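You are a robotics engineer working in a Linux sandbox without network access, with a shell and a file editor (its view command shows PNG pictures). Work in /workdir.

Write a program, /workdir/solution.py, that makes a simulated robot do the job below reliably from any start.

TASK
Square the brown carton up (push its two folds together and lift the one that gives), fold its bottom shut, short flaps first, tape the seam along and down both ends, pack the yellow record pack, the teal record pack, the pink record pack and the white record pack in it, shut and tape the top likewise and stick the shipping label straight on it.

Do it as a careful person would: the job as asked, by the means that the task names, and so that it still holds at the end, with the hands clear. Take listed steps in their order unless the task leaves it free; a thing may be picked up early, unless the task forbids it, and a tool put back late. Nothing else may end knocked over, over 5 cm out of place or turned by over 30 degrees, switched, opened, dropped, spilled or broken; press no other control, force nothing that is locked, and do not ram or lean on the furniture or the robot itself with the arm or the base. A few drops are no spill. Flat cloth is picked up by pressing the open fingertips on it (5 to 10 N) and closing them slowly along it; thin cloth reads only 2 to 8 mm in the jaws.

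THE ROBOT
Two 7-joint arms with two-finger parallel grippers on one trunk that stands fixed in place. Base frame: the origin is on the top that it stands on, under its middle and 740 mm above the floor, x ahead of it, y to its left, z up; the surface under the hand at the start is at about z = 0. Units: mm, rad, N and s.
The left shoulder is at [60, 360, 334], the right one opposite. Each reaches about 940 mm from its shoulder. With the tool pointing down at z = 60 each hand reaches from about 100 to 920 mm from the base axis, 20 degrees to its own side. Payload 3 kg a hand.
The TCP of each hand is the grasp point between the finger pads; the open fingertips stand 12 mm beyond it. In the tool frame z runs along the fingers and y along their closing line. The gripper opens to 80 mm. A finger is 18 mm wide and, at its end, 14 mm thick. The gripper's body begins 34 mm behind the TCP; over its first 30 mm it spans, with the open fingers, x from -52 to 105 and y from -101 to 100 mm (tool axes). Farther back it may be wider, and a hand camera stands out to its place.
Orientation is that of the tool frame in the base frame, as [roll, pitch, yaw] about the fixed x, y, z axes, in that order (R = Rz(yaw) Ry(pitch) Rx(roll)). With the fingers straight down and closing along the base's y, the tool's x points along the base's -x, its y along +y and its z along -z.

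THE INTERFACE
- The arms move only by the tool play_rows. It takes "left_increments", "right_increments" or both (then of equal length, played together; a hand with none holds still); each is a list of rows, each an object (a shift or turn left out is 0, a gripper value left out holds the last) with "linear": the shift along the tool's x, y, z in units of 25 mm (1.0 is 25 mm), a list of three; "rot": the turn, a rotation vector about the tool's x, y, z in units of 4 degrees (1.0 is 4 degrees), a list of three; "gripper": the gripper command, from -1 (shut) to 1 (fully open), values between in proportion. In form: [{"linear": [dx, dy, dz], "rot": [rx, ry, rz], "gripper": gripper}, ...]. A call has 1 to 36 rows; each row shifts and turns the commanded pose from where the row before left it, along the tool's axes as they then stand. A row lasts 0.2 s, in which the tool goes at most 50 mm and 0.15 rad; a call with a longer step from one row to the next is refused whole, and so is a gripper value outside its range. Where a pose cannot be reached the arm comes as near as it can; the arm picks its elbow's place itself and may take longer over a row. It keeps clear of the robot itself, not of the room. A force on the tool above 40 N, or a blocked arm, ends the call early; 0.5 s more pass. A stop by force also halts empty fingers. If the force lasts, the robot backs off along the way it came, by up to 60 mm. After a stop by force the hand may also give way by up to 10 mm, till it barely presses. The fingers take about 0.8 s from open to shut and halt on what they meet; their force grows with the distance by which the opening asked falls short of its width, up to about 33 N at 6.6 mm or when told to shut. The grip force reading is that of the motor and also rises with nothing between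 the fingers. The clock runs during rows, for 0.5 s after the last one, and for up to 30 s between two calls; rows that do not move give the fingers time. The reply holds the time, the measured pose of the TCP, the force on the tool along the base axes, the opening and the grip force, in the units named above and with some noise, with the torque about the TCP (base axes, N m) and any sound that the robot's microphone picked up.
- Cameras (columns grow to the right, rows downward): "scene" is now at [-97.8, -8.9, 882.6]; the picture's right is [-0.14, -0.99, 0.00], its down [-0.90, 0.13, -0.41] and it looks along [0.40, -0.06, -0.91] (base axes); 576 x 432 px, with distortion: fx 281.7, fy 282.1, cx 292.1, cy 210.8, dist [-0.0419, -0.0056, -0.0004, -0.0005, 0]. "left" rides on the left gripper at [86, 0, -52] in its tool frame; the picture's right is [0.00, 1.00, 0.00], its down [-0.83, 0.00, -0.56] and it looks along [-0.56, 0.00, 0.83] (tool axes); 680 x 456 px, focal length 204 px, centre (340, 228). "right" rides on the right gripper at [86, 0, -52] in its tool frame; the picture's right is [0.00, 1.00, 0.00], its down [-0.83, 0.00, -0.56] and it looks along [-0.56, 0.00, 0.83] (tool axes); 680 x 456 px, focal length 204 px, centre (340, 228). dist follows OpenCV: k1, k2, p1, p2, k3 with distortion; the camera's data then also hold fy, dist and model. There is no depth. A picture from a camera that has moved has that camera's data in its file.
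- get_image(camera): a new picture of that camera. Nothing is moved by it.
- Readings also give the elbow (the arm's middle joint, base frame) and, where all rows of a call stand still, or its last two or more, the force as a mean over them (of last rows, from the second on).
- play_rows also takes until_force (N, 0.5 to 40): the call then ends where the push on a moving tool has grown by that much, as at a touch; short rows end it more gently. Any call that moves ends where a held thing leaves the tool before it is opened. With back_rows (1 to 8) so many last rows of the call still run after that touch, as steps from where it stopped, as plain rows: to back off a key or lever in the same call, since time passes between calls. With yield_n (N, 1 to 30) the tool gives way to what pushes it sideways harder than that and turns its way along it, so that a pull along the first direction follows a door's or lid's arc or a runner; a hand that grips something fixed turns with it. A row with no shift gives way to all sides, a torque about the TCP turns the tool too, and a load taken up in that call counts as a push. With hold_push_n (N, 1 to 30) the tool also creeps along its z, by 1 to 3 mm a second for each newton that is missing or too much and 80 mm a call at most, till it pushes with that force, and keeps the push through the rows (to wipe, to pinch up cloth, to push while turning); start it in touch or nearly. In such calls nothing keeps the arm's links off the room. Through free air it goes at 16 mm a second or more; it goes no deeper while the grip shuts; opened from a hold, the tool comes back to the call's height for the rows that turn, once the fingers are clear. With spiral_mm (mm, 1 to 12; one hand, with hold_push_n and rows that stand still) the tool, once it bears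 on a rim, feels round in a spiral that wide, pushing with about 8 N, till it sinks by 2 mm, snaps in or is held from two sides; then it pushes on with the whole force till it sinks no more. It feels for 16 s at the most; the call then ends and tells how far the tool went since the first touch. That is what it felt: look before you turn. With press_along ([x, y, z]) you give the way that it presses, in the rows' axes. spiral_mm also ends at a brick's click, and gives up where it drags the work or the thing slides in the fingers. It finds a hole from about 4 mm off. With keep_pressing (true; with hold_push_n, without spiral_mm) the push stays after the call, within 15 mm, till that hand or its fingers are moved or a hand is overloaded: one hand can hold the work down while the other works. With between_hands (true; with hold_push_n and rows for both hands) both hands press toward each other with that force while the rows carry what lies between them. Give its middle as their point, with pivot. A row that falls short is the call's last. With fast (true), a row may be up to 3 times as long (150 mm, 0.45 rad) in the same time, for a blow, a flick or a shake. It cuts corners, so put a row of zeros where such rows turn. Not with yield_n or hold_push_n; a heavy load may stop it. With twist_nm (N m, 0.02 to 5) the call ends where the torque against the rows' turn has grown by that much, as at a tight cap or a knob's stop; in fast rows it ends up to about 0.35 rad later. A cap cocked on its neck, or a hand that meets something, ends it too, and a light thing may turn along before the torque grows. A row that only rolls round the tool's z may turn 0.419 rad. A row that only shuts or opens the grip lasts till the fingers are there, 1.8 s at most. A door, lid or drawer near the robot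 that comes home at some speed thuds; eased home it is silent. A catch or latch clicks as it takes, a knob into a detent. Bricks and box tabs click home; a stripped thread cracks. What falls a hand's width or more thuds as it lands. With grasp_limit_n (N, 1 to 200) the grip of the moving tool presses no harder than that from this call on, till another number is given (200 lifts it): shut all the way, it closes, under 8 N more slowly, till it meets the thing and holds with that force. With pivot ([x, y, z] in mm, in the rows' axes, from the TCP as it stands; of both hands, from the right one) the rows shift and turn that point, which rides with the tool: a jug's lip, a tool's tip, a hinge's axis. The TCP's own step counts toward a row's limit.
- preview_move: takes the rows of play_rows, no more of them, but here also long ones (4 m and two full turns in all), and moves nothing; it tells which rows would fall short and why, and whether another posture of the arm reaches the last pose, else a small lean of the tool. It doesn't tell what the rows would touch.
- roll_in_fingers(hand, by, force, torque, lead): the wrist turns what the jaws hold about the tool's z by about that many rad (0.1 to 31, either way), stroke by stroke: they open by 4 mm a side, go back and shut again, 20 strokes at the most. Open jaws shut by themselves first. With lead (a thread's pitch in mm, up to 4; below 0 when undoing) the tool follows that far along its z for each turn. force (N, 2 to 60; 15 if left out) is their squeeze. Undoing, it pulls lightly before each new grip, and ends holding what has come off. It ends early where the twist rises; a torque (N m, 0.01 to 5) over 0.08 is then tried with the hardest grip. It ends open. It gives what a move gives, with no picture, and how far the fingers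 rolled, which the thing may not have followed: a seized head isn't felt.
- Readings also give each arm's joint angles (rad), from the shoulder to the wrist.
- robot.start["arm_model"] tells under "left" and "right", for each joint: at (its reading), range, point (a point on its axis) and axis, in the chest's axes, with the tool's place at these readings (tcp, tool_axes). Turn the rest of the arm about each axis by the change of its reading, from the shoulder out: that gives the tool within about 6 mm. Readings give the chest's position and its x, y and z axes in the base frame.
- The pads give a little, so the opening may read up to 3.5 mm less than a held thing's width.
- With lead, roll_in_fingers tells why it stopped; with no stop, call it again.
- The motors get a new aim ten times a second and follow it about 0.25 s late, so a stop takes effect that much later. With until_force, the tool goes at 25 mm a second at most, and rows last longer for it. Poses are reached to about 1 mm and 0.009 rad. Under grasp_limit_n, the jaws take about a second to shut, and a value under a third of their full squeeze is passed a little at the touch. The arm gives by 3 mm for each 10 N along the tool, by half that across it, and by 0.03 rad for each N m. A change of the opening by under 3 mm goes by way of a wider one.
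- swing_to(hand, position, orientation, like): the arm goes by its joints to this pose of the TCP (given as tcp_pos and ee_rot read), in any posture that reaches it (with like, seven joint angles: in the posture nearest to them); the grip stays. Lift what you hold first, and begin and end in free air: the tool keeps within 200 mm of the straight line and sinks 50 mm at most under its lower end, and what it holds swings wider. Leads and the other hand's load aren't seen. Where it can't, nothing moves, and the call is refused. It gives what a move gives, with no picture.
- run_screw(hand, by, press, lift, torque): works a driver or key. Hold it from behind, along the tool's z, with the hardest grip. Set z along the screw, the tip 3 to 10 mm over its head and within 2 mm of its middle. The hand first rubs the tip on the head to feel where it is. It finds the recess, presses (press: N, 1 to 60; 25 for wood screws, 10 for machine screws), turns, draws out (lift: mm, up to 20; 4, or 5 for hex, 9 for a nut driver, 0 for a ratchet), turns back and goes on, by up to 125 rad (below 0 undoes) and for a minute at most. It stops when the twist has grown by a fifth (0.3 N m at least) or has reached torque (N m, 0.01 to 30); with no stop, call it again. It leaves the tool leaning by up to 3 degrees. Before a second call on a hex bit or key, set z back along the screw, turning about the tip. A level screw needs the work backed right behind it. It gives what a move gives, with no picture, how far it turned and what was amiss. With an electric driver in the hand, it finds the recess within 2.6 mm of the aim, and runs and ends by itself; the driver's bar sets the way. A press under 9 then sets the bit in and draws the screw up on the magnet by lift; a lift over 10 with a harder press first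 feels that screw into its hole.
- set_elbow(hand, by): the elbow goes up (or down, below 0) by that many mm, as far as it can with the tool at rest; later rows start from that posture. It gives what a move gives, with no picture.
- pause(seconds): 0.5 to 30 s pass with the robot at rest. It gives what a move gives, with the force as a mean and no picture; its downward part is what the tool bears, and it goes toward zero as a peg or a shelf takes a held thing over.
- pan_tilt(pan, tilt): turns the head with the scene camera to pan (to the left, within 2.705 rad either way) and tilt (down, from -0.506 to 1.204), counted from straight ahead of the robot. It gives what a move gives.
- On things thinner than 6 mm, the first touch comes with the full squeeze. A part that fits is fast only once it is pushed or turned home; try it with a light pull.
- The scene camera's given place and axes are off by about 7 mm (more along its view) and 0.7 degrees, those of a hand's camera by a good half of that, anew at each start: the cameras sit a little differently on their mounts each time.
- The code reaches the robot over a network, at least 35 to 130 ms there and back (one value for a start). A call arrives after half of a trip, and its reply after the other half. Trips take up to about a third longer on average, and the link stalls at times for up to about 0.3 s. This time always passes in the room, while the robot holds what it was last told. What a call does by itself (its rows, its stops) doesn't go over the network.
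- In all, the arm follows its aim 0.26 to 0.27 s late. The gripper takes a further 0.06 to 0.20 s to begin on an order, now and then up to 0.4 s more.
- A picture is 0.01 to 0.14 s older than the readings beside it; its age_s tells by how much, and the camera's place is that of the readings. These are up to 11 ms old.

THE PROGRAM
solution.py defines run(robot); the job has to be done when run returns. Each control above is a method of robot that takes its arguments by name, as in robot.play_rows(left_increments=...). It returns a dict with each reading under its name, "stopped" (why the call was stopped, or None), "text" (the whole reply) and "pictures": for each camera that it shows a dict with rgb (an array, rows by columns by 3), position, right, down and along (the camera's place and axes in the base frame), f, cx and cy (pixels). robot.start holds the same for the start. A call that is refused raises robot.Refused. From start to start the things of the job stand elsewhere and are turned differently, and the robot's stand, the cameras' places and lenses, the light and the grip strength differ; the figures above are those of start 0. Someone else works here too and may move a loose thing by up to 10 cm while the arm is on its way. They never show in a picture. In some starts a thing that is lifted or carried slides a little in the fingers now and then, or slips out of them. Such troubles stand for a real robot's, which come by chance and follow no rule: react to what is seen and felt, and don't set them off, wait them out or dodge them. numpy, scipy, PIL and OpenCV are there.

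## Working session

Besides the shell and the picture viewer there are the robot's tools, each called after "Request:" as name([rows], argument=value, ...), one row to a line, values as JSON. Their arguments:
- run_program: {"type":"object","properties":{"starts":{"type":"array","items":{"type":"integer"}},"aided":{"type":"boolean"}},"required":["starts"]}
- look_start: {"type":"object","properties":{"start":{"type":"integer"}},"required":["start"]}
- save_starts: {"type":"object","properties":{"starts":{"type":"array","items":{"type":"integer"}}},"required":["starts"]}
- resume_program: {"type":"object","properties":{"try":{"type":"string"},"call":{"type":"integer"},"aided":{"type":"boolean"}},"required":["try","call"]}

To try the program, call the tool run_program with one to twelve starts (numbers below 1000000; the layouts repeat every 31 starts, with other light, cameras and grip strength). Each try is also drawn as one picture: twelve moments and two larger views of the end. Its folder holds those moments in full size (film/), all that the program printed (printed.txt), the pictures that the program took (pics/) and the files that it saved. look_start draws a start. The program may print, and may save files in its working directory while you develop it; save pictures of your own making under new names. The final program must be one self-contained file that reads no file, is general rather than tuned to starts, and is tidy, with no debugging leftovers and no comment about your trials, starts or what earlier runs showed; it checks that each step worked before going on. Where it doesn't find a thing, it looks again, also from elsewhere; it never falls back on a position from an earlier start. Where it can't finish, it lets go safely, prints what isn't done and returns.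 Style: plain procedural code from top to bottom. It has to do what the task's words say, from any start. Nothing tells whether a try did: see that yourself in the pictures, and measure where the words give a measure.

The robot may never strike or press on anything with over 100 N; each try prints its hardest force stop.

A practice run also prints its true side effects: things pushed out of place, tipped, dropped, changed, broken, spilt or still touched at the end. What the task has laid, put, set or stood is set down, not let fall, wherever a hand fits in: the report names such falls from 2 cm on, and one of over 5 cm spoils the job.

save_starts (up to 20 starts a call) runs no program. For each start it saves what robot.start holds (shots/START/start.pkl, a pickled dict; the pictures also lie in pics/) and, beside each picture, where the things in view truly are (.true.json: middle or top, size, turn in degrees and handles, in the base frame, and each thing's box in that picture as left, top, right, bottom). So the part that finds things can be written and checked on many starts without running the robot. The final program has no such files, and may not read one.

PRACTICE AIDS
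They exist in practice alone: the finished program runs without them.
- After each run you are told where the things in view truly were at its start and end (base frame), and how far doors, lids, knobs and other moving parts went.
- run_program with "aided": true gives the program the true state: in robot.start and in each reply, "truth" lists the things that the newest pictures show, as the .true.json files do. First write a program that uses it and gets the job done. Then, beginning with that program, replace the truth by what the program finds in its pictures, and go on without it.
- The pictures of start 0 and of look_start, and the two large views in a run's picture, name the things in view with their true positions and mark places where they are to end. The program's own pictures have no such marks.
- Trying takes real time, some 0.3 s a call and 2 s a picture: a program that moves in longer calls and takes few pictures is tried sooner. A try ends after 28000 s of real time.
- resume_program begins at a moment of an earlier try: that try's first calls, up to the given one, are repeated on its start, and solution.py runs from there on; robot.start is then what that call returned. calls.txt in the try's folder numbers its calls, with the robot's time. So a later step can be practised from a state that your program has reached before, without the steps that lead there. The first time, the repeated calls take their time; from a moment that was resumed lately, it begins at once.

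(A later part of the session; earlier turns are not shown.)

Request:
run_program(starts=[155,157,158,159,160,161,163,164,165,166,170,172], aided=false)

```text
start 155: the program ran to its end; ended at 1125 s after 556 calls; force stops 0; side effects: none; picture: runs/078_start155/film.png
truly, at the start (base frame, mm): brown carton middle [207.0, -112.0, 2.0], turned -96.0 degrees; yellow record pack middle [127.0, 137.0, 92.0], turned -82.0 degrees; brown carton inside top [111.0, -103.0, 94.0], turned -96.0 degrees; teal record pack middle [216.0, 191.0, 92.0], turned -76.0 degrees; pink record pack middle [288.0, 166.0, 92.0], turned -89.0 degrees; white record pack middle [364.0, 191.0, 92.0], turned -76.0 degrees; shipping label middle [386.0, -483.0, 75.0], turned -113.0 degrees; leaflet middle [526.0, -152.0, 133.0], turned -89.0 degrees; label feeder middle [410.0, -493.0, 38.0], turned -113.0 degrees; brown carton back top flap middle [338.0, -306.0, 12.0], turned to 0.0 degrees (shut 90.0, open 0.0); brown carton front top flap middle [355.0, -127.0, 2.0], turned to 0.0 degrees (shut 90.0, open 0.0); brown carton left top flap middle [353.0, -111.0, 9.0], turned to 0.0 degrees (shut 90.0, open 0.0)
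truly, at the end (base frame, mm): brown carton middle [412.0, 67.0, 105.0], turned -87.0 degrees; shipping label middle [366.0, 65.0, 210.0], turned 2.0 degrees; red tape gun middle [152.0, -583.0, 29.0], turned 10.0 degrees; label feeder middle [410.0, -493.0, 38.0], turned -113.0 degrees
truly, parts that move: brown carton back top flap turns from 90 (shut) to 0 (open) degrees: 0 at the start, -128.2 to 90.2 on the way, 89.8 at the end; brown carton front top flap turns from 90 (shut) to 0 (open) degrees: 0 at the start, -128.8 to 90.3 on the way, 90 at the end; brown carton left top flap turns from 90 (shut) to 0 (open) degrees: 0 at the start, 0 to 90.1 on the way, 89.7 at the end; brown carton back wall turns from 90 (shut) to 0 (open) degrees: 178 at the start, 46.2 to 178 on the way, 90.2 at the end; brown carton left wall turns from 90 (shut) to 0 (open) degrees: 2 at the start, 2 to 133.8 on the way, 89.8 at the end; brown carton left bottom flap turns from 90 (shut) to 0 (open) degrees: 0 at the start, 0 to 93 on the way, 89.7 at the end; brown carton front bottom flap turns from 90 (shut) to 0 (open) degrees: 0 at the start, -1.5 to 90.3 on the way, 90 at the end; brown carton back bottom flap turns from 90 (shut) to 0 (open) degrees: 0 at the start, -1.5 to 90.3 on the way, 90 at the end

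start 157: the program ran to its end; ended at 1259 s after 606 calls; force stops 3, the hardest at 40 N; side effects: none; picture: runs/078_start157/film.png
truly, at the start (base frame, mm): yellow record pack middle [118.0, 156.0, 92.0], turned -60.0 degrees; brown carton inside top [80.0, -106.0, 94.0], turned -82.0 degrees; teal record pack middle [240.0, 177.0, 92.0], turned -84.0 degrees; pink record pack middle [308.0, 175.0, 92.0], turned -94.0 degrees; white record pack middle [413.0, 176.0, 92.0], turned -111.0 degrees; shipping label middle [289.0, -445.0, 75.0], turned -95.0 degrees; leaflet middle [532.0, -158.0, 133.0], turned -95.0 degrees; brown carton back top flap middle [349.0, -249.0, 12.0], turned to 0.0 degrees (shut 90.0, open 0.0); brown carton front top flap middle [324.0, -71.0, 2.0], turned to 0.0 degrees (shut 90.0, open 0.0); brown carton left top flap middle [318.0, -57.0, 9.0], turned to 0.0 degrees (shut 90.0, open 0.0)
truly, at the end (base frame, mm): brown carton middle [402.0, 45.0, 105.0], turned -94.0 degrees; yellow record pack middle [380.0, 49.0, 99.0], turned 87.0 degrees; teal record pack middle [347.0, 50.0, 99.0], turned -93.0 degrees; shipping label middle [289.0, -445.0, 75.0], turned -95.0 degrees; guide pillar middle [129.0, -1100.0, 53.0], turned 90.0 degrees; guide pillar middle [129.0, -1160.0, 53.0], turned 90.0 degrees; centre pin middle [129.0, -1220.0, 42.0], turned 90.0 degrees; setting board middle [104.0, -1200.0, 17.0], turned -90.0 degrees
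truly, parts that move: brown carton back top flap turns from 90 (shut) to 0 (open) degrees: 0 at the start, -128.7 to 90.3 on the way, 35.7 at the end; brown carton front top flap turns from 90 (shut) to 0 (open) degrees: 0 at the start, -129.1 to 90.3 on the way, 35.5 at the end; brown carton left top flap turns from 90 (shut) to 0 (open) degrees: 0 at the start, 0 to 90.5 on the way, 86.2 at the end; brown carton back wall turns from 90 (shut) to 0 (open) degrees: 178 at the start, 46.5 to 178 on the way, 90.1 at the end; brown carton left wall turns from 90 (shut) to 0 (open) degrees: 2 at the start, 2 to 133.5 on the way, 89.9 at the end; brown carton back bottom flap turns from 90 (shut) to 0 (open) degrees: 0 at the start, 0 to 90.3 on the way, 90 at the end; brown carton left bottom flap turns from 90 (shut) to 0 (open) degrees: 0 at the start, 0 to 92.7 on the way, 89.7 at the end; brown carton front bottom flap turns from 90 (shut) to 0 (open) degrees: 0 at the start, 0 to 90.3 on the way, 90 at the end
Trouble in shutting and taping the top: it slipped out of the fingers
Trouble in shutting and taping the top: it slipped out of the fingers
Trouble in shutting and taping the top: it slipped out of the fingers
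Trouble in shutting and taping the top: stopped in row 1 (right hand): the force on the tool passed its limit at 40 N (the readings are from after the stop); the commanded pose is now the measured one
Trouble in shutting and taping the top: stopped in row 1 (right hand): the force on the tool passed its limit at 40 N (the readings are from after the stop); the commanded pose is now the measured one
Trouble in shutting and taping the top: stopped in row 1 (right hand): the force on the tool passed its limit at 40 N (the readings are from after the stop); the commanded pose is now the measured one
Not done: shutting and taping the top; laying the tape gun aside; taking the label; laying it on the carton; wiping it down; putting the tape gun back

start 158: the program ran to its end; ended at 1116 s after 562 calls; force stops 0; side effects: none; picture: runs/078_start158/film.png
truly, at the start (base frame, mm): yellow record pack middle [125.0, 129.0, 92.0], turned -67.0 degrees; brown carton inside top [128.0, -148.0, 94.0], turned -85.0 degrees; teal record pack middle [227.0, 121.0, 92.0], turned -100.0 degrees; pink record pack middle [308.0, 91.0, 92.0], turned -91.0 degrees; white record pack middle [403.0, 140.0, 92.0], turned -98.0 degrees; shipping label middle [295.0, -516.0, 75.0], turned -84.0 degrees; leaflet middle [543.0, -209.0, 133.0], turned -88.0 degrees; label feeder middle [321.0, -514.0, 38.0], turned -84.0 degrees; brown carton back top flap middle [389.0, -305.0, 12.0], turned to 0.0 degrees (shut 90.0, open 0.0); brown carton back wall middle [241.0, -319.0, 12.0], turned to 178.0 degrees (shut 90.0, open 0.0)
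truly, at the end (base frame, mm): brown carton middle [404.0, 54.0, 105.0], turned -90.0 degrees; shipping label middle [361.0, 56.0, 210.0], turned -1.0 degrees; red tape gun middle [198.0, -688.0, 29.0], turned 14.0 degrees; label feeder middle [321.0, -514.0, 38.0], turned -85.0 degrees; guide pillar middle [129.0, -1150.0, 53.0], turned 90.0 degrees
truly, parts that move: brown carton back top flap turns from 90 (shut) to 0 (open) degrees: 0 at the start, -128.1 to 90.3 on the way, 89.8 at the end; brown carton back wall turns from 90 (shut) to 0 (open) degrees: 178 at the start, 45.9 to 178 on the way, 90.2 at the end; brown carton left top flap turns from 90 (shut) to 0 (open) degrees: 0 at the start, 0 to 90.8 on the way, 89.7 at the end; brown carton front top flap turns from 90 (shut) to 0 (open) degrees: 0 at the start, -129.2 to 90.3 on the way, 90 at the end; brown carton left wall turns from 90 (shut) to 0 (open) degrees: 2 at the start, 2 to 134.1 on the way, 89.8 at the end; brown carton left bottom flap turns from 90 (shut) to 0 (open) degrees: 0 at the start, 0 to 93.5 on the way, 89.7 at the end; brown carton front bottom flap turns from 90 (shut) to 0 (open) degrees: 0 at the start, 0 to 90.1 on the way, 90 at the end; brown carton back bottom flap turns from 90 (shut) to 0 (open) degrees: 0 at the start, 0 to 90.1 on the way, 90 at the end

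start 159: the program ran to its end; ended at 1110 s after 554 calls; force stops 0; side effects: none; picture: runs/078_start159/film.png
truly, at the start (base frame, mm): yellow record pack middle [137.0, 183.0, 92.0], turned -95.0 degrees; brown carton inside top [103.0, -119.0, 94.0], turned -81.0 degrees; teal record pack middle [203.0, 141.0, 92.0], turned -96.0 degrees; pink record pack middle [292.0, 175.0, 92.0], turned -77.0 degrees; white record pack middle [425.0, 173.0, 92.0], turned -72.0 degrees; shipping label middle [279.0, -447.0, 75.0], turned -104.0 degrees; leaflet middle [546.0, -234.0, 133.0], turned -92.0 degrees; brown carton back top flap middle [375.0, -256.0, 12.0], turned to 0.0 degrees (shut 90.0, open 0.0)
truly, at the end (base frame, mm): brown carton middle [404.0, 52.0, 105.0], turned -90.0 degrees; shipping label middle [358.0, 52.0, 210.0], turned -1.0 degrees; red tape gun middle [215.0, -629.0, 29.0], turned 12.0 degrees; label feeder middle [304.0, -453.0, 38.0], turned -104.0 degrees
truly, parts that move: brown carton back top flap turns from 90 (shut) to 0 (open) degrees: 0 at the start, -128.4 to 90.3 on the way, 89.8 at the end; brown carton back wall turns from 90 (shut) to 0 (open) degrees: 178 at the start, 46.5 to 178 on the way, 90.2 at the end; brown carton left top flap turns from 90 (shut) to 0 (open) degrees: 0 at the start, 0 to 90.9 on the way, 89.7 at the end; brown carton front top flap turns from 90 (shut) to 0 (open) degrees: 0 at the start, -128.5 to 90.3 on the way, 90 at the end; brown carton left wall turns from 90 (shut) to 0 (open) degrees: 2 at the start, 2 to 133.5 on the way, 89.8 at the end; brown carton back bottom flap turns from 90 (shut) to 0 (open) degrees: 0 at the start, -1.5 to 90.3 on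 the way, 90 at the end; brown carton left bottom flap turns from 90 (shut) to 0 (open) degrees: 0 at the start, 0 to 94.3 on the way, 89.7 at the end; brown carton front bottom flap turns from 90 (shut) to 0 (open) degrees: 0 at the start, -1.5 to 90.3 on the way, 90 at the end

start 160: the program ran to its end; ended at 1083 s after 547 calls; force stops 0; side effects: none; picture: runs/078_start160/film.png
truly, at the start (base frame, mm): yellow record pack middle [101.0, 152.0, 92.0], turned -84.0 degrees; brown carton inside top [151.0, -68.0, 94.0], turned -92.0 degrees; teal record pack middle [188.0, 162.0, 92.0], turned -96.0 degrees; pink record pack middle [303.0, 173.0, 92.0], turned -77.0 degrees; white record pack middle [400.0, 133.0, 92.0], turned -96.0 degrees; shipping label middle [262.0, -451.0, 75.0], turned -102.0 degrees; leaflet middle [543.0, -207.0, 133.0], turned -92.0 degrees; brown carton back top flap middle [390.0, -257.0, 12.0], turned to 0.0 degrees (shut 90.0, open 0.0); brown carton left top flap middle [394.0, -62.0, 9.0], turned to 0.0 degrees (shut 90.0, open 0.0); brown carton front top flap middle [397.0, -77.0, 2.0], turned to 0.0 degrees (shut 90.0, open 0.0); brown carton back wall middle [242.0, -251.0, 12.0], turned to 178.0 degrees (shut 90.0, open 0.0); brown carton left wall middle [249.0, -56.0, 9.0], turned to 2.0 degrees (shut 90.0, open 0.0); label feeder middle [288.0, -456.0, 38.0], turned -102.0 degrees
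truly, at the end (base frame, mm): brown carton middle [406.0, 55.0, 105.0], turned -89.0 degrees; shipping label middle [362.0, 55.0, 210.0], turned -1.0 degrees; red tape gun middle [164.0, -617.0, 29.0], turned -6.0 degrees; label feeder middle [288.0, -456.0, 38.0], turned -102.0 degrees
truly, parts that move: brown carton back top flap turns from 90 (shut) to 0 (open) degrees: 0 at the start, -128.8 to 90.3 on the way, 89.9 at the end; brown carton left top flap turns from 90 (shut) to 0 (open) degrees: 0 at the start, 0 to 90.4 on the way, 89.7 at the end; brown carton front top flap turns from 90 (shut) to 0 (open) degrees: 0 at the start, -128.1 to 90.3 on the way, 90 at the end; brown carton back wall turns from 90 (shut) to 0 (open) degrees: 178 at the start, 46 to 178 on the way, 90.2 at the end; brown carton left wall turns from 90 (shut) to 0 (open) degrees: 2 at the start, 2 to 134 on the way, 89.8 at the end; brown carton back bottom flap turns from 90 (shut) to 0 (open) degrees: 0 at the start, -1.4 to 90.1 on the way, 90 at the end; brown carton left bottom flap turns from 90 (shut) to 0 (open) degrees: 0 at the start, 0 to 93.5 on the way, 89.7 at the end; brown carton front bottom flap turns from 90 (shut) to 0 (open) degrees: 0 at the start, -1.5 to 90.1 on the way, 90 at the end

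start 161: the program ran to its end; ended at 1128 s after 546 calls; force stops 0; side effects: none; picture: runs/078_start161/film.png
truly, at the start (base frame, mm): brown carton middle [234.0, -125.0, 2.0], turned -85.0 degrees; yellow record pack middle [145.0, 133.0, 92.0], turned -105.0 degrees; brown carton inside top [137.0, -134.0, 94.0], turned -85.0 degrees; teal record pack middle [223.0, 159.0, 92.0], turned -92.0 degrees; pink record pack middle [312.0, 145.0, 92.0], turned -79.0 degrees; white record pack middle [398.0, 167.0, 92.0], turned -86.0 degrees; shipping label middle [395.0, -479.0, 75.0], turned -91.0 degrees; leaflet middle [538.0, -122.0, 133.0], turned -89.0 degrees; brown carton back top flap middle [398.0, -291.0, 12.0], turned to -0.0 degrees (shut 90.0, open 0.0); label feeder middle [421.0, -480.0, 38.0], turned -91.0 degrees; brown carton front top flap middle [382.0, -112.0, 2.0], turned to 0.0 degrees (shut 90.0, open 0.0); brown carton left top flap middle [377.0, -98.0, 9.0], turned to 0.0 degrees (shut 90.0, open 0.0)
truly, at the end (base frame, mm): brown carton middle [415.0, 69.0, 105.0], turned -86.0 degrees; shipping label middle [374.0, 69.0, 210.0], turned 5.0 degrees; red tape gun middle [147.0, -585.0, 29.0], turned -19.0 degrees; label feeder middle [421.0, -480.0, 38.0], turned -91.0 degrees
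truly, parts that move: brown carton back top flap turns from 90 (shut) to 0 (open) degrees: -0 at the start, -127.4 to 90.3 on the way, 89.8 at the end; brown carton front top flap turns from 90 (shut) to 0 (open) degrees: 0 at the start, -128.8 to 90.3 on the way, 90 at the end; brown carton left top flap turns from 90 (shut) to 0 (open) degrees: 0 at the start, 0 to 90.3 on the way, 89.7 at the end; brown carton back wall turns from 90 (shut) to 0 (open) degrees: 178 at the start, 46.6 to 178 on the way, 90.2 at the end; brown carton left wall turns from 90 (shut) to 0 (open) degrees: 2 at the start, 2 to 133.4 on the way, 89.8 at the end; brown carton left bottom flap turns from 90 (shut) to 0 (open) degrees: 0 at the start, 0 to 93.5 on the way, 89.7 at the end; brown carton front bottom flap turns from 90 (shut) to 0 (open) degrees: 0 at the start, -0.6 to 90.3 on the way, 90 at the end; brown carton back bottom flap turns from 90 (shut) to 0 (open) degrees: 0 at the start, -0.6 to 90.3 on the way, 90 at the end

start 163: the program ran to its end; ended at 1088 s after 547 calls; force stops 0; side effects: none; picture: runs/078_start163/film.png
truly, at the start (base frame, mm): yellow record pack middle [103.0, 124.0, 92.0], turned -67.0 degrees; brown carton inside top [97.0, -119.0, 94.0], turned -96.0 degrees; teal record pack middle [212.0, 146.0, 92.0], turned -100.0 degrees; pink record pack middle [309.0, 163.0, 92.0], turned -80.0 degrees; white record pack middle [419.0, 151.0, 92.0], turned -110.0 degrees; shipping label middle [380.0, -474.0, 75.0], turned -95.0 degrees; leaflet middle [530.0, -171.0, 133.0], turned -92.0 degrees; label feeder middle [406.0, -476.0, 38.0], turned -95.0 degrees; brown carton back top flap middle [322.0, -325.0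, 12.0], turned to 0.0 degrees (shut 90.0, open 0.0); brown carton front top flap middle [341.0, -146.0, 2.0], turned to 0.0 degrees (shut 90.0, open 0.0); brown carton left top flap middle [339.0, -131.0, 9.0], turned to 0.0 degrees (shut 90.0, open 0.0); brown carton back wall middle [174.0, -309.0, 12.0], turned to 178.0 degrees (shut 90.0, open 0.0)
truly, at the end (base frame, mm): brown carton middle [405.0, 59.0, 105.0], turned -88.0 degrees; shipping label middle [364.0, 62.0, 210.0], turned 3.0 degrees; red tape gun middle [166.0, -594.0, 29.0], turned 8.0 degrees; label feeder middle [406.0, -476.0, 38.0], turned -95.0 degrees
truly, parts that move: brown carton back top flap turns from 90 (shut) to 0 (open) degrees: 0 at the start, -128.4 to 90.3 on the way, 89.9 at the end; brown carton front top flap turns from 90 (shut) to 0 (open) degrees: 0 at the start, -128.7 to 90.3 on the way, 90 at the end; brown carton left top flap turns from 90 (shut) to 0 (open) degrees: 0 at the start, 0 to 90.7 on the way, 89.7 at the end; brown carton back wall turns from 90 (shut) to 0 (open) degrees: 178 at the start, 46.4 to 178 on the way, 90.2 at the end; brown carton left wall turns from 90 (shut) to 0 (open) degrees: 2 at the start, 2 to 133.6 on the way, 89.8 at the end; brown carton left bottom flap turns from 90 (shut) to 0 (open) degrees: 0 at the start, 0 to 93.4 on the way, 89.7 at the end; brown carton front bottom flap turns from 90 (shut) to 0 (open) degrees: 0 at the start, 0 to 90.2 on the way, 90 at the end; brown carton right top flap turns from 90 (shut) to 0 (open) degrees: -0 at the start, -0 to 90.8 on the way, 89.7 at the end

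start 164: the program ran to its end; ended at 1290 s after 612 calls; force stops 0; side effects: none; picture: runs/078_start164/film.png
truly, at the start (base frame, mm): yellow record pack middle [113.0, 161.0, 92.0], turned -91.0 degrees; brown carton inside top [136.0, -76.0, 94.0], turned -90.0 degrees; teal record pack middle [204.0, 188.0, 92.0], turned -109.0 degrees; pink record pack middle [300.0, 185.0, 92.0], turned -96.0 degrees; white record pack middle [426.0, 147.0, 92.0], turned -63.0 degrees; shipping label middle [391.0, -501.0, 75.0], turned -75.0 degrees; leaflet middle [540.0, -175.0, 133.0], turned -88.0 degrees
truly, at the end (base frame, mm): brown carton middle [409.0, 64.0, 105.0], turned -87.0 degrees; shipping label middle [366.0, 65.0, 210.0], turned 2.0 degrees; red tape gun middle [142.0, -563.0, 29.0], turned -4.0 degrees; label feeder middle [416.0, -494.0, 38.0], turned -75.0 degrees
truly, parts that move: brown carton left top flap turns from 90 (shut) to 0 (open) degrees: 0 at the start, 0 to 90.6 on the way, 89.7 at the end; brown carton back top flap turns from 90 (shut) to 0 (open) degrees: 0 at the start, -128.4 to 90.3 on the way, 89.9 at the end; brown carton front top flap turns from 90 (shut) to 0 (open) degrees: 0 at the start, -128.8 to 90.3 on the way, 90 at the end; brown carton back wall turns from 90 (shut) to 0 (open) degrees: 178 at the start, 46.7 to 178 on the way, 90.2 at the end; brown carton left wall turns from 90 (shut) to 0 (open) degrees: 2 at the start, 2 to 133.3 on the way, 89.8 at the end; brown carton back bottom flap turns from 90 (shut) to 0 (open) degrees: 0 at the start, -0.4 to 90.2 on the way, 90 at the end; brown carton left bottom flap turns from 90 (shut) to 0 (open) degrees: 0 at the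 start, 0 to 94.1 on the way, 89.7 at the end; brown carton front bottom flap turns from 90 (shut) to 0 (open) degrees: 0 at the start, -0.4 to 90 on the way, 90 at the end

start 165: the program ran to its end; ended at 1134 s after 564 calls; force stops 0; side effects: none; picture: runs/078_start165/film.png
truly, at the start (base frame, mm): yellow record pack middle [110.0, 154.0, 92.0], turned -97.0 degrees; brown carton inside top [138.0, -131.0, 94.0], turned -92.0 degrees; teal record pack middle [173.0, 173.0, 92.0], turned -89.0 degrees; pink record pack middle [325.0, 152.0, 92.0], turned -91.0 degrees; white record pack middle [417.0, 177.0, 92.0], turned -80.0 degrees; shipping label middle [391.0, -492.0, 75.0], turned -75.0 degrees; leaflet middle [539.0, -156.0, 133.0], turned -91.0 degrees; brown carton back top flap middle [378.0, -319.0, 12.0], turned to 0.0 degrees (shut 90.0, open 0.0); brown carton left top flap middle [380.0, -124.0, 9.0], turned to 0.0 degrees (shut 90.0, open 0.0); brown carton front top flap middle [384.0, -139.0, 2.0], turned to 0.0 degrees (shut 90.0, open 0.0); label feeder middle [416.0, -485.0, 38.0], turned -75.0 degrees; brown carton back wall middle [229.0, -314.0, 12.0], turned to 178.0 degrees (shut 90.0, open 0.0)
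truly, at the end (base frame, mm): brown carton middle [409.0, 62.0, 105.0], turned -88.0 degrees; shipping label middle [366.0, 64.0, 210.0], turned 3.0 degrees; red tape gun middle [162.0, -580.0, 29.0], turned 15.0 degrees; label feeder middle [416.0, -485.0, 38.0], turned -75.0 degrees
truly, parts that move: brown carton back top flap turns from 90 (shut) to 0 (open) degrees: 0 at the start, -128.1 to 90.3 on the way, 89.8 at the end; brown carton left top flap turns from 90 (shut) to 0 (open) degrees: 0 at the start, 0 to 90.9 on the way, 89.7 at the end; brown carton front top flap turns from 90 (shut) to 0 (open) degrees: 0 at the start, -128.4 to 90.3 on the way, 90 at the end; brown carton back wall turns from 90 (shut) to 0 (open) degrees: 178 at the start, 46.3 to 178 on the way, 90.2 at the end; brown carton left wall turns from 90 (shut) to 0 (open) degrees: 2 at the start, 2 to 133.7 on the way, 89.8 at the end; brown carton left bottom flap turns from 90 (shut) to 0 (open) degrees: 0 at the start, 0 to 93 on the way, 89.7 at the end; brown carton front bottom flap turns from 90 (shut) to 0 (open) degrees: 0 at the start, 0 to 90 on the way, 90 at the end; brown carton back bottom flap turns from 90 (shut) to 0 (open) degrees: 0 at the start, 0 to 90 on the way, 90 at the end

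start 166: the program ran to its end; ended at 1127 s after 555 calls; force stops 0; side effects: none; picture: runs/078_start166/film.png
truly, at the start (base frame, mm): yellow record pack middle [151.0, 152.0, 92.0], turned -97.0 degrees; brown carton inside top [108.0, -155.0, 94.0], turned -85.0 degrees; teal record pack middle [233.0, 106.0, 92.0], turned -87.0 degrees; pink record pack middle [306.0, 82.0, 92.0], turned -102.0 degrees; white record pack middle [431.0, 109.0, 92.0], turned -98.0 degrees; shipping label middle [271.0, -494.0, 75.0], turned -98.0 degrees; leaflet middle [531.0, -242.0, 133.0], turned -88.0 degrees; brown carton back top flap middle [370.0, -310.0, 12.0], turned to 0.0 degrees (shut 90.0, open 0.0); label feeder middle [297.0, -498.0, 38.0], turned -98.0 degrees; brown carton back wall middle [222.0, -324.0, 12.0], turned to 178.0 degrees (shut 90.0, open 0.0); brown carton front top flap middle [353.0, -131.0, 2.0], turned to 0.0 degrees (shut 90.0, open 0.0); brown carton left top flap middle [348.0, -116.0, 9.0], turned to 0.0 degrees (shut 90.0, open 0.0)
truly, at the end (base frame, mm): brown carton middle [411.0, 67.0, 105.0], turned -87.0 degrees; shipping label middle [368.0, 66.0, 210.0], turned 2.0 degrees; red tape gun middle [173.0, -669.0, 29.0], turned 0.0 degrees; label feeder middle [297.0, -498.0, 38.0], turned -98.0 degrees
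truly, parts that move: brown carton back top flap turns from 90 (shut) to 0 (open) degrees: 0 at the start, -128.8 to 90.3 on the way, 89.8 at the end; brown carton back wall turns from 90 (shut) to 0 (open) degrees: 178 at the start, 46.6 to 178 on the way, 90.2 at the end; brown carton front top flap turns from 90 (shut) to 0 (open) degrees: 0 at the start, -128.6 to 90.3 on the way, 90 at the end; brown carton left top flap turns from 90 (shut) to 0 (open) degrees: 0 at the start, 0 to 90.2 on the way, 89.7 at the end; brown carton left wall turns from 90 (shut) to 0 (open) degrees: 2 at the start, 2 to 133.4 on the way, 89.8 at the end; brown carton left bottom flap turns from 90 (shut) to 0 (open) degrees: 0 at the start, 0 to 94.7 on the way, 89.7 at the end; brown carton front bottom flap turns from 90 (shut) to 0 (open) degrees: 0 at the start, 0 to 90.1 on the way, 90 at the end; brown carton back bottom flap turns from 90 (shut) to 0 (open) degrees: 0 at the start, 0 to 90.1 on the way, 90 at the end

start 170: the program ran to its end; ended at 1096 s after 546 calls; force stops 0; side effects: none; picture: runs/078_start170/film.png
truly, at the start (base frame, mm): yellow record pack middle [124.0, 167.0, 92.0], turned -89.0 degrees; brown carton inside top [70.0, -128.0, 94.0], turned -89.0 degrees; teal record pack middle [227.0, 192.0, 92.0], turned -101.0 degrees; pink record pack middle [303.0, 196.0, 92.0], turned -93.0 degrees; white record pack middle [418.0, 179.0, 92.0], turned -106.0 degrees; shipping label middle [371.0, -508.0, 75.0], turned -75.0 degrees; leaflet middle [543.0, -182.0, 133.0], turned -91.0 degrees; brown carton back top flap middle [319.0, -303.0, 12.0], turned to 0.0 degrees (shut 90.0, open 0.0); brown carton front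 top flap middle [315.0, -123.0, 2.0], turned to 0.0 degrees (shut 90.0, open 0.0); brown carton left top flap middle [311.0, -108.0, 9.0], turned to 0.0 degrees (shut 90.0, open 0.0); label feeder middle [396.0, -501.0, 38.0], turned -75.0 degrees
truly, at the end (base frame, mm): brown carton middle [407.0, 61.0, 105.0], turned -87.0 degrees; shipping label middle [362.0, 62.0, 210.0], turned 2.0 degrees; red tape gun middle [139.0, -607.0, 29.0], turned -20.0 degrees; label feeder middle [396.0, -501.0, 38.0], turned -75.0 degrees
truly, parts that move: brown carton back top flap turns from 90 (shut) to 0 (open) degrees: 0 at the start, -128.1 to 90.3 on the way, 89.9 at the end; brown carton front top flap turns from 90 (shut) to 0 (open) degrees: 0 at the start, -128.4 to 90.3 on the way, 90 at the end; brown carton left top flap turns from 90 (shut) to 0 (open) degrees: 0 at the start, 0 to 91.2 on the way, 89.7 at the end; brown carton back wall turns from 90 (shut) to 0 (open) degrees: 178 at the start, 46.2 to 178 on the way, 90.2 at the end; brown carton left wall turns from 90 (shut) to 0 (open) degrees: 2 at the start, 2 to 133.8 on the way, 89.8 at the end; brown carton right top flap turns from 90 (shut) to 0 (open) degrees: -0 at the start, -0 to 90.9 on the way, 89.7 at the end; brown carton right wall turns from 90 (shut) to 0 (open) degrees: 2 at the start, 2 to 133.8 on the way, 89.8 at the end; brown carton left bottom flap turns from 90 (shut) to 0 (open) degrees: 0 at the start, 0 to 94.4 on the way, 89.7 at the end

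start 172: the program ran to its end; ended at 1098 s after 539 calls; force stops 0; side effects: none; picture: runs/078_start172/film.png
truly, at the start (base frame, mm): yellow record pack middle [132.0, 170.0, 92.0], turned -100.0 degrees; brown carton inside top [94.0, -104.0, 94.0], turned -79.0 degrees; teal record pack middle [248.0, 198.0, 92.0], turned -90.0 degrees; pink record pack middle [311.0, 177.0, 92.0], turned -98.0 degrees; white record pack middle [415.0, 133.0, 92.0], turned -121.0 degrees; shipping label middle [373.0, -508.0, 75.0], turned -90.0 degrees; leaflet middle [535.0, -206.0, 133.0], turned -93.0 degrees; brown carton back top flap middle [370.0, -234.0, 12.0], turned to -0.1 degrees (shut 90.0, open 0.0)
truly, at the end (base frame, mm): brown carton middle [415.0, 76.0, 105.0], turned -85.0 degrees; shipping label middle [373.0, 74.0, 210.0], turned 5.0 degrees; red tape gun middle [150.0, -646.0, 29.0], turned -8.0 degrees; label feeder middle [399.0, -508.0, 38.0], turned -90.0 degrees; guide pillar middle [129.0, -1100.0, 53.0], turned 90.0 degrees
truly, parts that move: brown carton back top flap turns from 90 (shut) to 0 (open) degrees: -0.1 at the start, -127.8 to 90.3 on the way, 89.7 at the end; brown carton left top flap turns from 90 (shut) to 0 (open) degrees: 0 at the start, 0 to 90.4 on the way, 89.7 at the end; brown carton front top flap turns from 90 (shut) to 0 (open) degrees: 0 at the start, -128.2 to 90.3 on the way, 90 at the end; brown carton back wall turns from 90 (shut) to 0 (open) degrees: 178 at the start, 46.1 to 178 on the way, 90.2 at the end; brown carton left wall turns from 90 (shut) to 0 (open) degrees: 2 at the start, 2 to 133.9 on the way, 89.8 at the end; brown carton back bottom flap turns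 from 90 (shut) to 0 (open) degrees: 0 at the start, -1.1 to 90 on the way, 90 at the end; brown carton left bottom flap turns from 90 (shut) to 0 (open) degrees: 0 at the start, 0 to 92.2 on the way, 89.7 at the end; brown carton front bottom flap turns from 90 (shut) to 0 (open) degrees: 0 at the start, -1.2 to 90 on the way, 90 at the end
```

```bash
cd /workdir; cp solution.py dev/old/solution_078.py; cp -r src dev/old/src_078; cat /tmp/all.txt | head -40; grep -n "PRINT" runs/078_start157/log.txt | head; n=$(grep -n "PRINT" runs/078_start157/log.txt | head -1 | cut -d: -f1); sed -n "$((n-12)),\$p" runs/078_start157/log.txt | cut -c1-220
```

```text
279:PRINT Trouble in shutting and taping the top: it slipped out of the fingers
330:PRINT Trouble in shutting and taping the top: it slipped out of the fingers
378:PRINT Trouble in shutting and taping the top: it slipped out of the fingers
401:PRINT Trouble in shutting and taping the top: stopped in row 1 (right hand): the force on the tool passed its limit at 40 N (the readings are from after the stop); the commanded pose is now the measured one
409:PRINT Trouble in shutting and taping the top: stopped in row 1 (right hand): the force on the tool passed its limit at 40 N (the readings are from after the stop); the commanded pose is now the measured one
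417:PRINT Trouble in shutting and taping the top: stopped in row 1 (right hand): the force on the tool passed its limit at 40 N (the readings are from after the stop); the commanded pose is now the measured one
420:PRINT Not done: shutting and taping the top; laying the tape gun aside; taking the label; laying it on the carton; wiping it down; putting the tape gun back
    see#389 carton [310.  52.] -93 sh36 [-4. -1. -2. -0. 90. 26. 91.]
#390 829 attempt/shut.press l(309,63,225) F(-2,3,9) w80   
#391 831 attempt/shut.away r(362,-121,295) F(0,0,0) w0   
    see#394 carton [308.  52.] -93 sh31 [-1.  0.  0.  1. 90. 90. 91.]
#399 842 attempt/tape/take_gun r(181,-638,92) F(0,0,0) w50   
    see#400 gun [ 221. -616.] 6 sh64 [-0. -0. -0.]
#401 844 attempt/tape/take_gun r(182,-638,71) F(0,0,1) w50   
#402 845 attempt/tape/take_gun/settle r(181,-638,71) F(0,0,0) w50   
#403 846 attempt/tape/take_gun r(181,-638,36) F(0,1,2) w50   
#404 847 attempt/tape/take_gun/grasp r(181,-638,36) F(1,0,2) w22   
#405 849 attempt/tape/take_gun r(180,-638,136) F(-1,0,0) w23   
#406 854 attempt/tape  STOP stopped (right hand): the held thing left the tool; the commanded pose is now the measured one {'MISSED': [0.5, 0.3, -0.3, 0.3, 0.0, -0.4, 0.6]}
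PRINT Trouble in shutting and taping the top: it slipped out of the fingers
#407 857 attempt/retreat r(160,-640,208) F(0,0,0) w0   
#408 859 attempt/retreat l(297,52,302) F(0,0,0) w80   
    see#416 carton [312.  52.] -94 sh34 [ 4.  0. -1. -0. 90. 90. 90.]
    share#416 orange 0.00
    see#417 carton [311.  52.] -94 sh35 [-1. -1.  0. -0. 87. 34. 36.]
    see#424 gun [ 114. -679.] 9 sh40 [-114.  -47.    9.   28.   -0.    1.]
    see#424 gun [ 110. -664.] 27 sh28 [-118.  -32.   27.   29.    0.  179.]
    see#424 gun [ 118. -678.] 13 sh12 [-110.  -46.   13.   34.   22.  -91.]
    see#424 gun [ 120. -680.] 12 sh13 [-108.  -48.   12.   19.    7.   90.]
    see#424 gun [ 114. -678.] 9 sh39 [-114.  -46.    9.   28.   -1.    1.]
    see#424 gun [ 114. -675.] 9 sh15 [-114.  -43.    9.   36.    6.   90.]
    see#424 gun [ 115. -673.] 32 sh23 [-113.  -41.   32.   16.    6.  179.]
    see#424 gun [ 116. -676.] 20 sh13 [-112.  -44.   20.   35.   25.  -92.]
    see#424 gun [ 114. -679.] 9 sh38 [-114.  -47.    9.   30.   -1.    1.]
    see#424 gun [ 111. -673.] 16 sh12 [-117.  -41.   16.   56.  -18.   76.]
    see#424 gun [ 173. -519.] -51 sh26 [-55. 113. -51.  36.  -3. 178.]
    see#424 gun [ 115. -678.] 16 sh13 [-113.  -46.   16.   48.    1.  -71.]
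#427 914 attempt/put_gun_handy/lay_gun/take_gun r(160,-671,101) F(0,0,0) w50   
    see#428 gun [ 199. -647.] 9 sh59 [1. 1. 0.]
#429 915 attempt/put_gun_handy/lay_gun/take_gun r(161,-671,66) F(0,0,0) w50   
#430 916 attempt/put_gun_handy/lay_gun/take_gun/settle r(160,-670,65) F(0,0,0) w50   
#431 917 attempt/put_gun_handy/lay_gun/take_gun r(161,-670,29) F(0,0,-1) w50   
#432 918 attempt/put_gun_handy/lay_gun/take_gun/grasp r(161,-669,29) F(0,0,0) w22   
#433 920 attempt/put_gun_handy/lay_gun/take_gun r(161,-671,131) F(1,-1,-4) w22   
  REFUSED attempt/put_gun_handy/lay_gun/hop it found no way there; nothing moved
#434 922 attempt/put_gun_handy/lay_gun/hop r(182,-639,100) F(0,0,-4) w22   
    see#435 gun [ 182. -639.] 6 sh55 [-0. -0.  0.]
    see#435 gun [ 182. -639.] 6 sh55 [-0. -1.  0.]
#436 924 attempt/put_gun_handy/lay_gun r(181,-638,55) F(0,0,-4) w22   
#437 930 attempt/put_gun_handy/lay_gun/feel r(182,-638,30) F(0,0,-5) w22  touch 
#438 932 attempt/put_gun_handy/lay_gun/let_go r(182,-637,30) F(0,0,0) w50   
#439 933 attempt/put_gun_handy/lay_gun r(183,-638,101) F(-1,0,-1) w50   
    see#440 gun [ 220. -617.] 6 sh59 [-0. -0. -0.]
    see#452 carton [311.  52.] -92 sh31 [ 0. -0.  1. -0. 86. 38. 36.]
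#453 955 attempt/shut.change l(248,55,326) F(0,0,0) w80 r(435,-45,255) F(0,0,0) w0   
    see#456 carton [311.  52.] -93 sh33 [-0. -0. -0. -0. 87. 37. 36.]
#457 962 attempt/shut.again r(338,-48,223) F(1,0,5) w0   
    see#460 carton [310.  52.] -93 sh34 [-1. -0. -1. -0. 90. 37. 91.]
#461 970 attempt/shut.press l(309,63,225) F(-1,-1,5) w80   
#462 972 attempt/shut.away r(361,-122,294) F(0,0,0) w0   
#463 973 attempt/shut.away/bear_down l(309,63,224) F(-2,3,10) w80   
    see#466 carton [308.  52.] -93 sh35 [-2.  0. -0.  0. 90. 91. 91.]
#470 983 attempt/tape/take_gun r(180,-638,91) F(0,0,0) w50   
    see#471 gun [ 220. -618.] 6 sh65 [ 0. -1. -0.]
#472 984 attempt/tape/take_gun r(181,-638,71) F(0,0,0) w50   
#473 985 attempt/tape/take_gun/settle r(181,-638,71) F(0,-1,0) w50   
#474 986 attempt/tape/take_gun r(180,-639,36) F(0,1,3) w50   
#475 988 attempt/tape/take_gun/grasp r(180,-639,36) F(0,0,1) w22   
#476 989 attempt/tape/take_gun r(180,-638,136) F(1,0,-4) w22   
#477 996 attempt/tape  STOP stopped (right hand): the held thing left the tool; the commanded pose is now the measured one 
PRINT Trouble in shutting and taping the top: it slipped out of the fingers
#478 998 attempt/retreat r(101,-727,224) F(0,0,1) w0   
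#479 1000 attempt/retreat l(297,52,300) F(0,0,0) w80   
    see#487 carton [312.  52.] -93 sh35 [ 4.  0. -0. -0. 90. 90. 90.]
    share#487 orange 0.00
    see#488 carton [311.  52.] -94 sh34 [-1.  0. -0. -0. 87. 34. 36.]
    see#495 gun [  76. -743.] 7 sh34 [-112.  -39.    7.   29.   -0.    1.]
    see#495 gun [  72. -729.] 25 sh21 [-116.  -25.   25.   29.    0.  180.]
    see#495 gun [  82. -743.] 10 sh12 [-106.  -39.   10.   34.   22.  -90.]
    see#495 gun [  63. -747.] 10 sh12 [-125.  -43.   10.   18.    7.   89.]
    see#495 gun [  76. -743.] 7 sh33 [-112.  -39.    7.   29.   -0.    2.]
    see#495 gun [  80. -741.] 6 sh11 [-108.  -37.    6.   40.   15.   90.]
    see#495 gun [  74. -733.] 27 sh20 [-114.  -29.   27.   23.    3.  180.]
    see#495 gun [  80. -744.] 6 sh13 [-108.  -40.    6.   38.   17.  -78.]
    see#495 gun [  74. -743.] 7 sh30 [-114.  -39.    7.   34.   -3.    1.]
    see#495 gun [  73. -742.] 10 sh11 [-115.  -38.   10.   47.  -11.   92.]
    see#495 gun [ 141. -585.] -53 sh20 [-47. 119. -53.  41.  -5. 178.]
    see#495 gun [ 175. -707.] 2 sh6 [-13.  -3.   2. 104. -20. -93.]
#498 1055 attempt/put_gun_handy/lay_gun/take_gun r(122,-737,100) F(0,0,0) w50   
    see#499 gun [ 162. -715.] 7 sh58 [1. 0. 0.]
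#500 1056 attempt/put_gun_handy/lay_gun/take_gun r(123,-737,66) F(0,0,1) w50   
#501 1057 attempt/put_gun_handy/lay_gun/take_gun/settle r(123,-737,64) F(0,0,0) w50   
#502 1058 attempt/put_gun_handy/lay_gun/take_gun r(122,-737,30) F(0,0,1) w50   
#503 1060 attempt/put_gun_handy/lay_gun/take_gun/grasp r(123,-737,30) F(0,0,0) w22   
#504 1061 attempt/put_gun_handy/lay_gun/take_gun r(122,-737,130) F(0,-1,-4) w22   
    see#506 gun [ 182. -638.] 6 sh55 [-0. -1.  0.]
    see#506 gun [ 182. -638.] 6 sh54 [-0. -1. -0.]
#507 1065 attempt/put_gun_handy/lay_gun r(182,-637,57) F(-1,0,-5) w22   
#508 1071 attempt/put_gun_handy/lay_gun/feel r(182,-638,30) F(0,0,-4) w22  touch 
#509 1073 attempt/put_gun_handy/lay_gun/let_go r(182,-638,30) F(0,0,0) w50   
#510 1074 attempt/put_gun_handy/lay_gun r(182,-639,101) F(0,0,0) w50   
    see#511 gun [ 220. -617.] 6 sh55 [-1. -0.  0.]
    see#523 carton [311.  52.] -92 sh31 [-0. -1.  1. -0. 86. 38. 36.]
#524 1097 attempt/shut.change l(247,54,326) F(0,0,0) w80 r(434,-45,255) F(0,0,0) w0   
    see#527 carton [311.  52.] -92 sh32 [ 0. -0.  0. -0. 87. 37. 36.]
#528 1105 attempt/shut.again r(339,-49,223) F(-1,-2,7) w0   
    see#531 carton [310.  51.] -93 sh36 [-1. -0. -1. -0. 90. 37. 91.]
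#532 1112 attempt/shut.press l(309,63,225) F(-1,1,7) w80   
#533 1115 attempt/shut.away r(362,-121,293) F(0,0,0) w0   
    see#536 carton [308.  52.] -93 sh33 [-2.  1.  0.  0. 90. 91. 91.]
#540 1125 attempt/tape/take_gun r(180,-638,91) F(0,0,0) w51   
    see#541 gun [ 220. -618.] 6 sh63 [-0. -1.  0.]
#542 1127 attempt/tape/take_gun r(180,-637,70) F(0,0,0) w51   
#543 1128 attempt/tape/take_gun/settle r(179,-639,71) F(0,0,0) w51   
#544 1129 attempt/tape/take_gun r(180,-641,36) F(0,0,1) w51   
#545 1130 attempt/tape/take_gun/grasp r(179,-641,36) F(0,0,0) w22   
#546 1132 attempt/tape/take_gun r(180,-641,137) F(0,-1,-5) w22   
#554 1149 attempt/tape  STOP stopped (right hand): the held thing left the tool; the commanded pose is now the measured one {'MISSED': [0.1, -0.2, -0.3, -0.1, 0.2, 0.0, 0.1]}
PRINT Trouble in shutting and taping the top: it slipped out of the fingers
#555 1151 attempt/retreat r(288,-692,421) F(-1,0,0) w0   
#556 1154 attempt/retreat l(296,51,301) F(0,1,-1) w80   
#561 1166 attempt/retreat   {'MISSED': [-0.3, 0.0, 0.3, -0.0, 0.0, 0.0, -0.0]}
    see#565 carton [312.  52.] -94 sh33 [ 4. -0. -1. -0. 90. 90. 90.]
    share#565 orange 0.00
    see#566 carton [311.  52.] -94 sh33 [-1.  0. -0. -0. 87. 34. 36.]
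    see#573 gun [ 438. -504.] -159 sh47 [  98.   64. -159.   28.   -0.   -0.]
    see#573 gun [ 295. -452.] -61 sh41 [-45. 116. -61.  29.  -0. 181.]
    see#573 gun [ 439. -512.] -148 sh11 [  99.   56. -148.   35.   22.  -91.]
    see#573 gun [ 434. -514.] -148 sh13 [  94.   54. -148.   19.    7.   88.]
    see#573 gun [ 438. -504.] -159 sh46 [  98.   64. -159.   27.    0.   -0.]
    see#573 gun [ 419. -516.] -156 sh11 [  79.   52. -156.   30.   15.   83.]
    see#573 gun [ 443. -511.] -138 sh35 [ 103.   57. -138.   29.   -1.  179.]
    see#573 gun [ 427. -511.] -146 sh16 [  87.   57. -146.   22.   37.  -93.]
    see#573 gun [ 438. -503.] -158 sh47 [  98.   65. -158.   30.   -1.   -1.]
    see#573 gun [ 441. -511.] -148 sh13 [ 101.   57. -148.   70.  -18.   77.]
    see#573 gun [ 413. -672.] 141 sh35 [  73. -104.  141.   32.   -2.  178.]
    see#573 gun [ 217. -583.] -1 sh9 [-123.  -15.   -1.   90.  -13.  -76.]
  COST 2.07 attempt/put_gun_handy/lay_gun/take_gun
#575 1213 attempt/put_gun_handy/lay_gun/take_gun r(395,-520,105) F(0,0,0) w50   
    see#576 gun [ 361. -552.] -159 sh43 [-1. -1. -1.]
#577 1214 attempt/put_gun_handy/lay_gun/take_gun r(396,-521,81) F(0,0,4) w50  STOP stopped in row 1 (right hand): the force on the tool passed its limit at 40 N (the readings are from after the 
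PRINT Trouble in shutting and taping the top: stopped in row 1 (right hand): the force on the tool passed its limit at 40 N (the readings are from after the stop); the commanded pose is now the measured one
#578 1217 attempt/retreat r(418,-513,153) F(0,0,0) w50   
#579 1219 attempt/retreat l(130,952,376) F(0,2,0) w80   
    see#583 carton [311.  52.] -94 sh34 [ 0. -0. -0. -0. 87. 34. 36.]
  COST 1.68 attempt/put_gun_handy/lay_gun/take_gun
#585 1230 attempt/put_gun_handy/lay_gun/take_gun r(395,-522,105) F(0,0,0) w50   
    see#586 gun [ 362. -552.] -160 sh47 [ 1.  0. -0.]
#587 1232 attempt/put_gun_handy/lay_gun/take_gun r(396,-521,81) F(0,0,4) w50  STOP stopped in row 1 (right hand): the force on the tool passed its limit at 40 N (the readings are from after the 
PRINT Trouble in shutting and taping the top: stopped in row 1 (right hand): the force on the tool passed its limit at 40 N (the readings are from after the stop); the commanded pose is now the measured one
#588 1234 attempt/retreat r(416,-514,154) F(1,0,-1) w50   
#589 1236 attempt/retreat l(130,952,375) F(-1,-1,0) w80   
    see#593 carton [311.  52.] -94 sh34 [-0. -0.  0. -0. 87. 34. 36.]
  COST 1.34 attempt/put_gun_handy/lay_gun/take_gun
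#595 1247 attempt/put_gun_handy/lay_gun/take_gun r(396,-521,105) F(0,0,0) w50   
    see#596 gun [ 362. -552.] -160 sh49 [-0. -0. -0.]
#597 1249 attempt/put_gun_handy/lay_gun/take_gun r(397,-521,80) F(0,0,2) w50  STOP stopped in row 1 (right hand): the force on the tool passed its limit at 40 N (the readings are from after the 
PRINT Trouble in shutting and taping the top: stopped in row 1 (right hand): the force on the tool passed its limit at 40 N (the readings are from after the stop); the commanded pose is now the measured one
#598 1251 attempt/retreat r(417,-513,154) F(1,1,0) w50   
#599 1253 attempt/retreat l(130,952,376) F(-1,0,0) w80   
PRINT Not done: shutting and taping the top; laying the tape gun aside; taking the label; laying it on the carton; wiping it down; putting the tape gun back
END cpu 284
```

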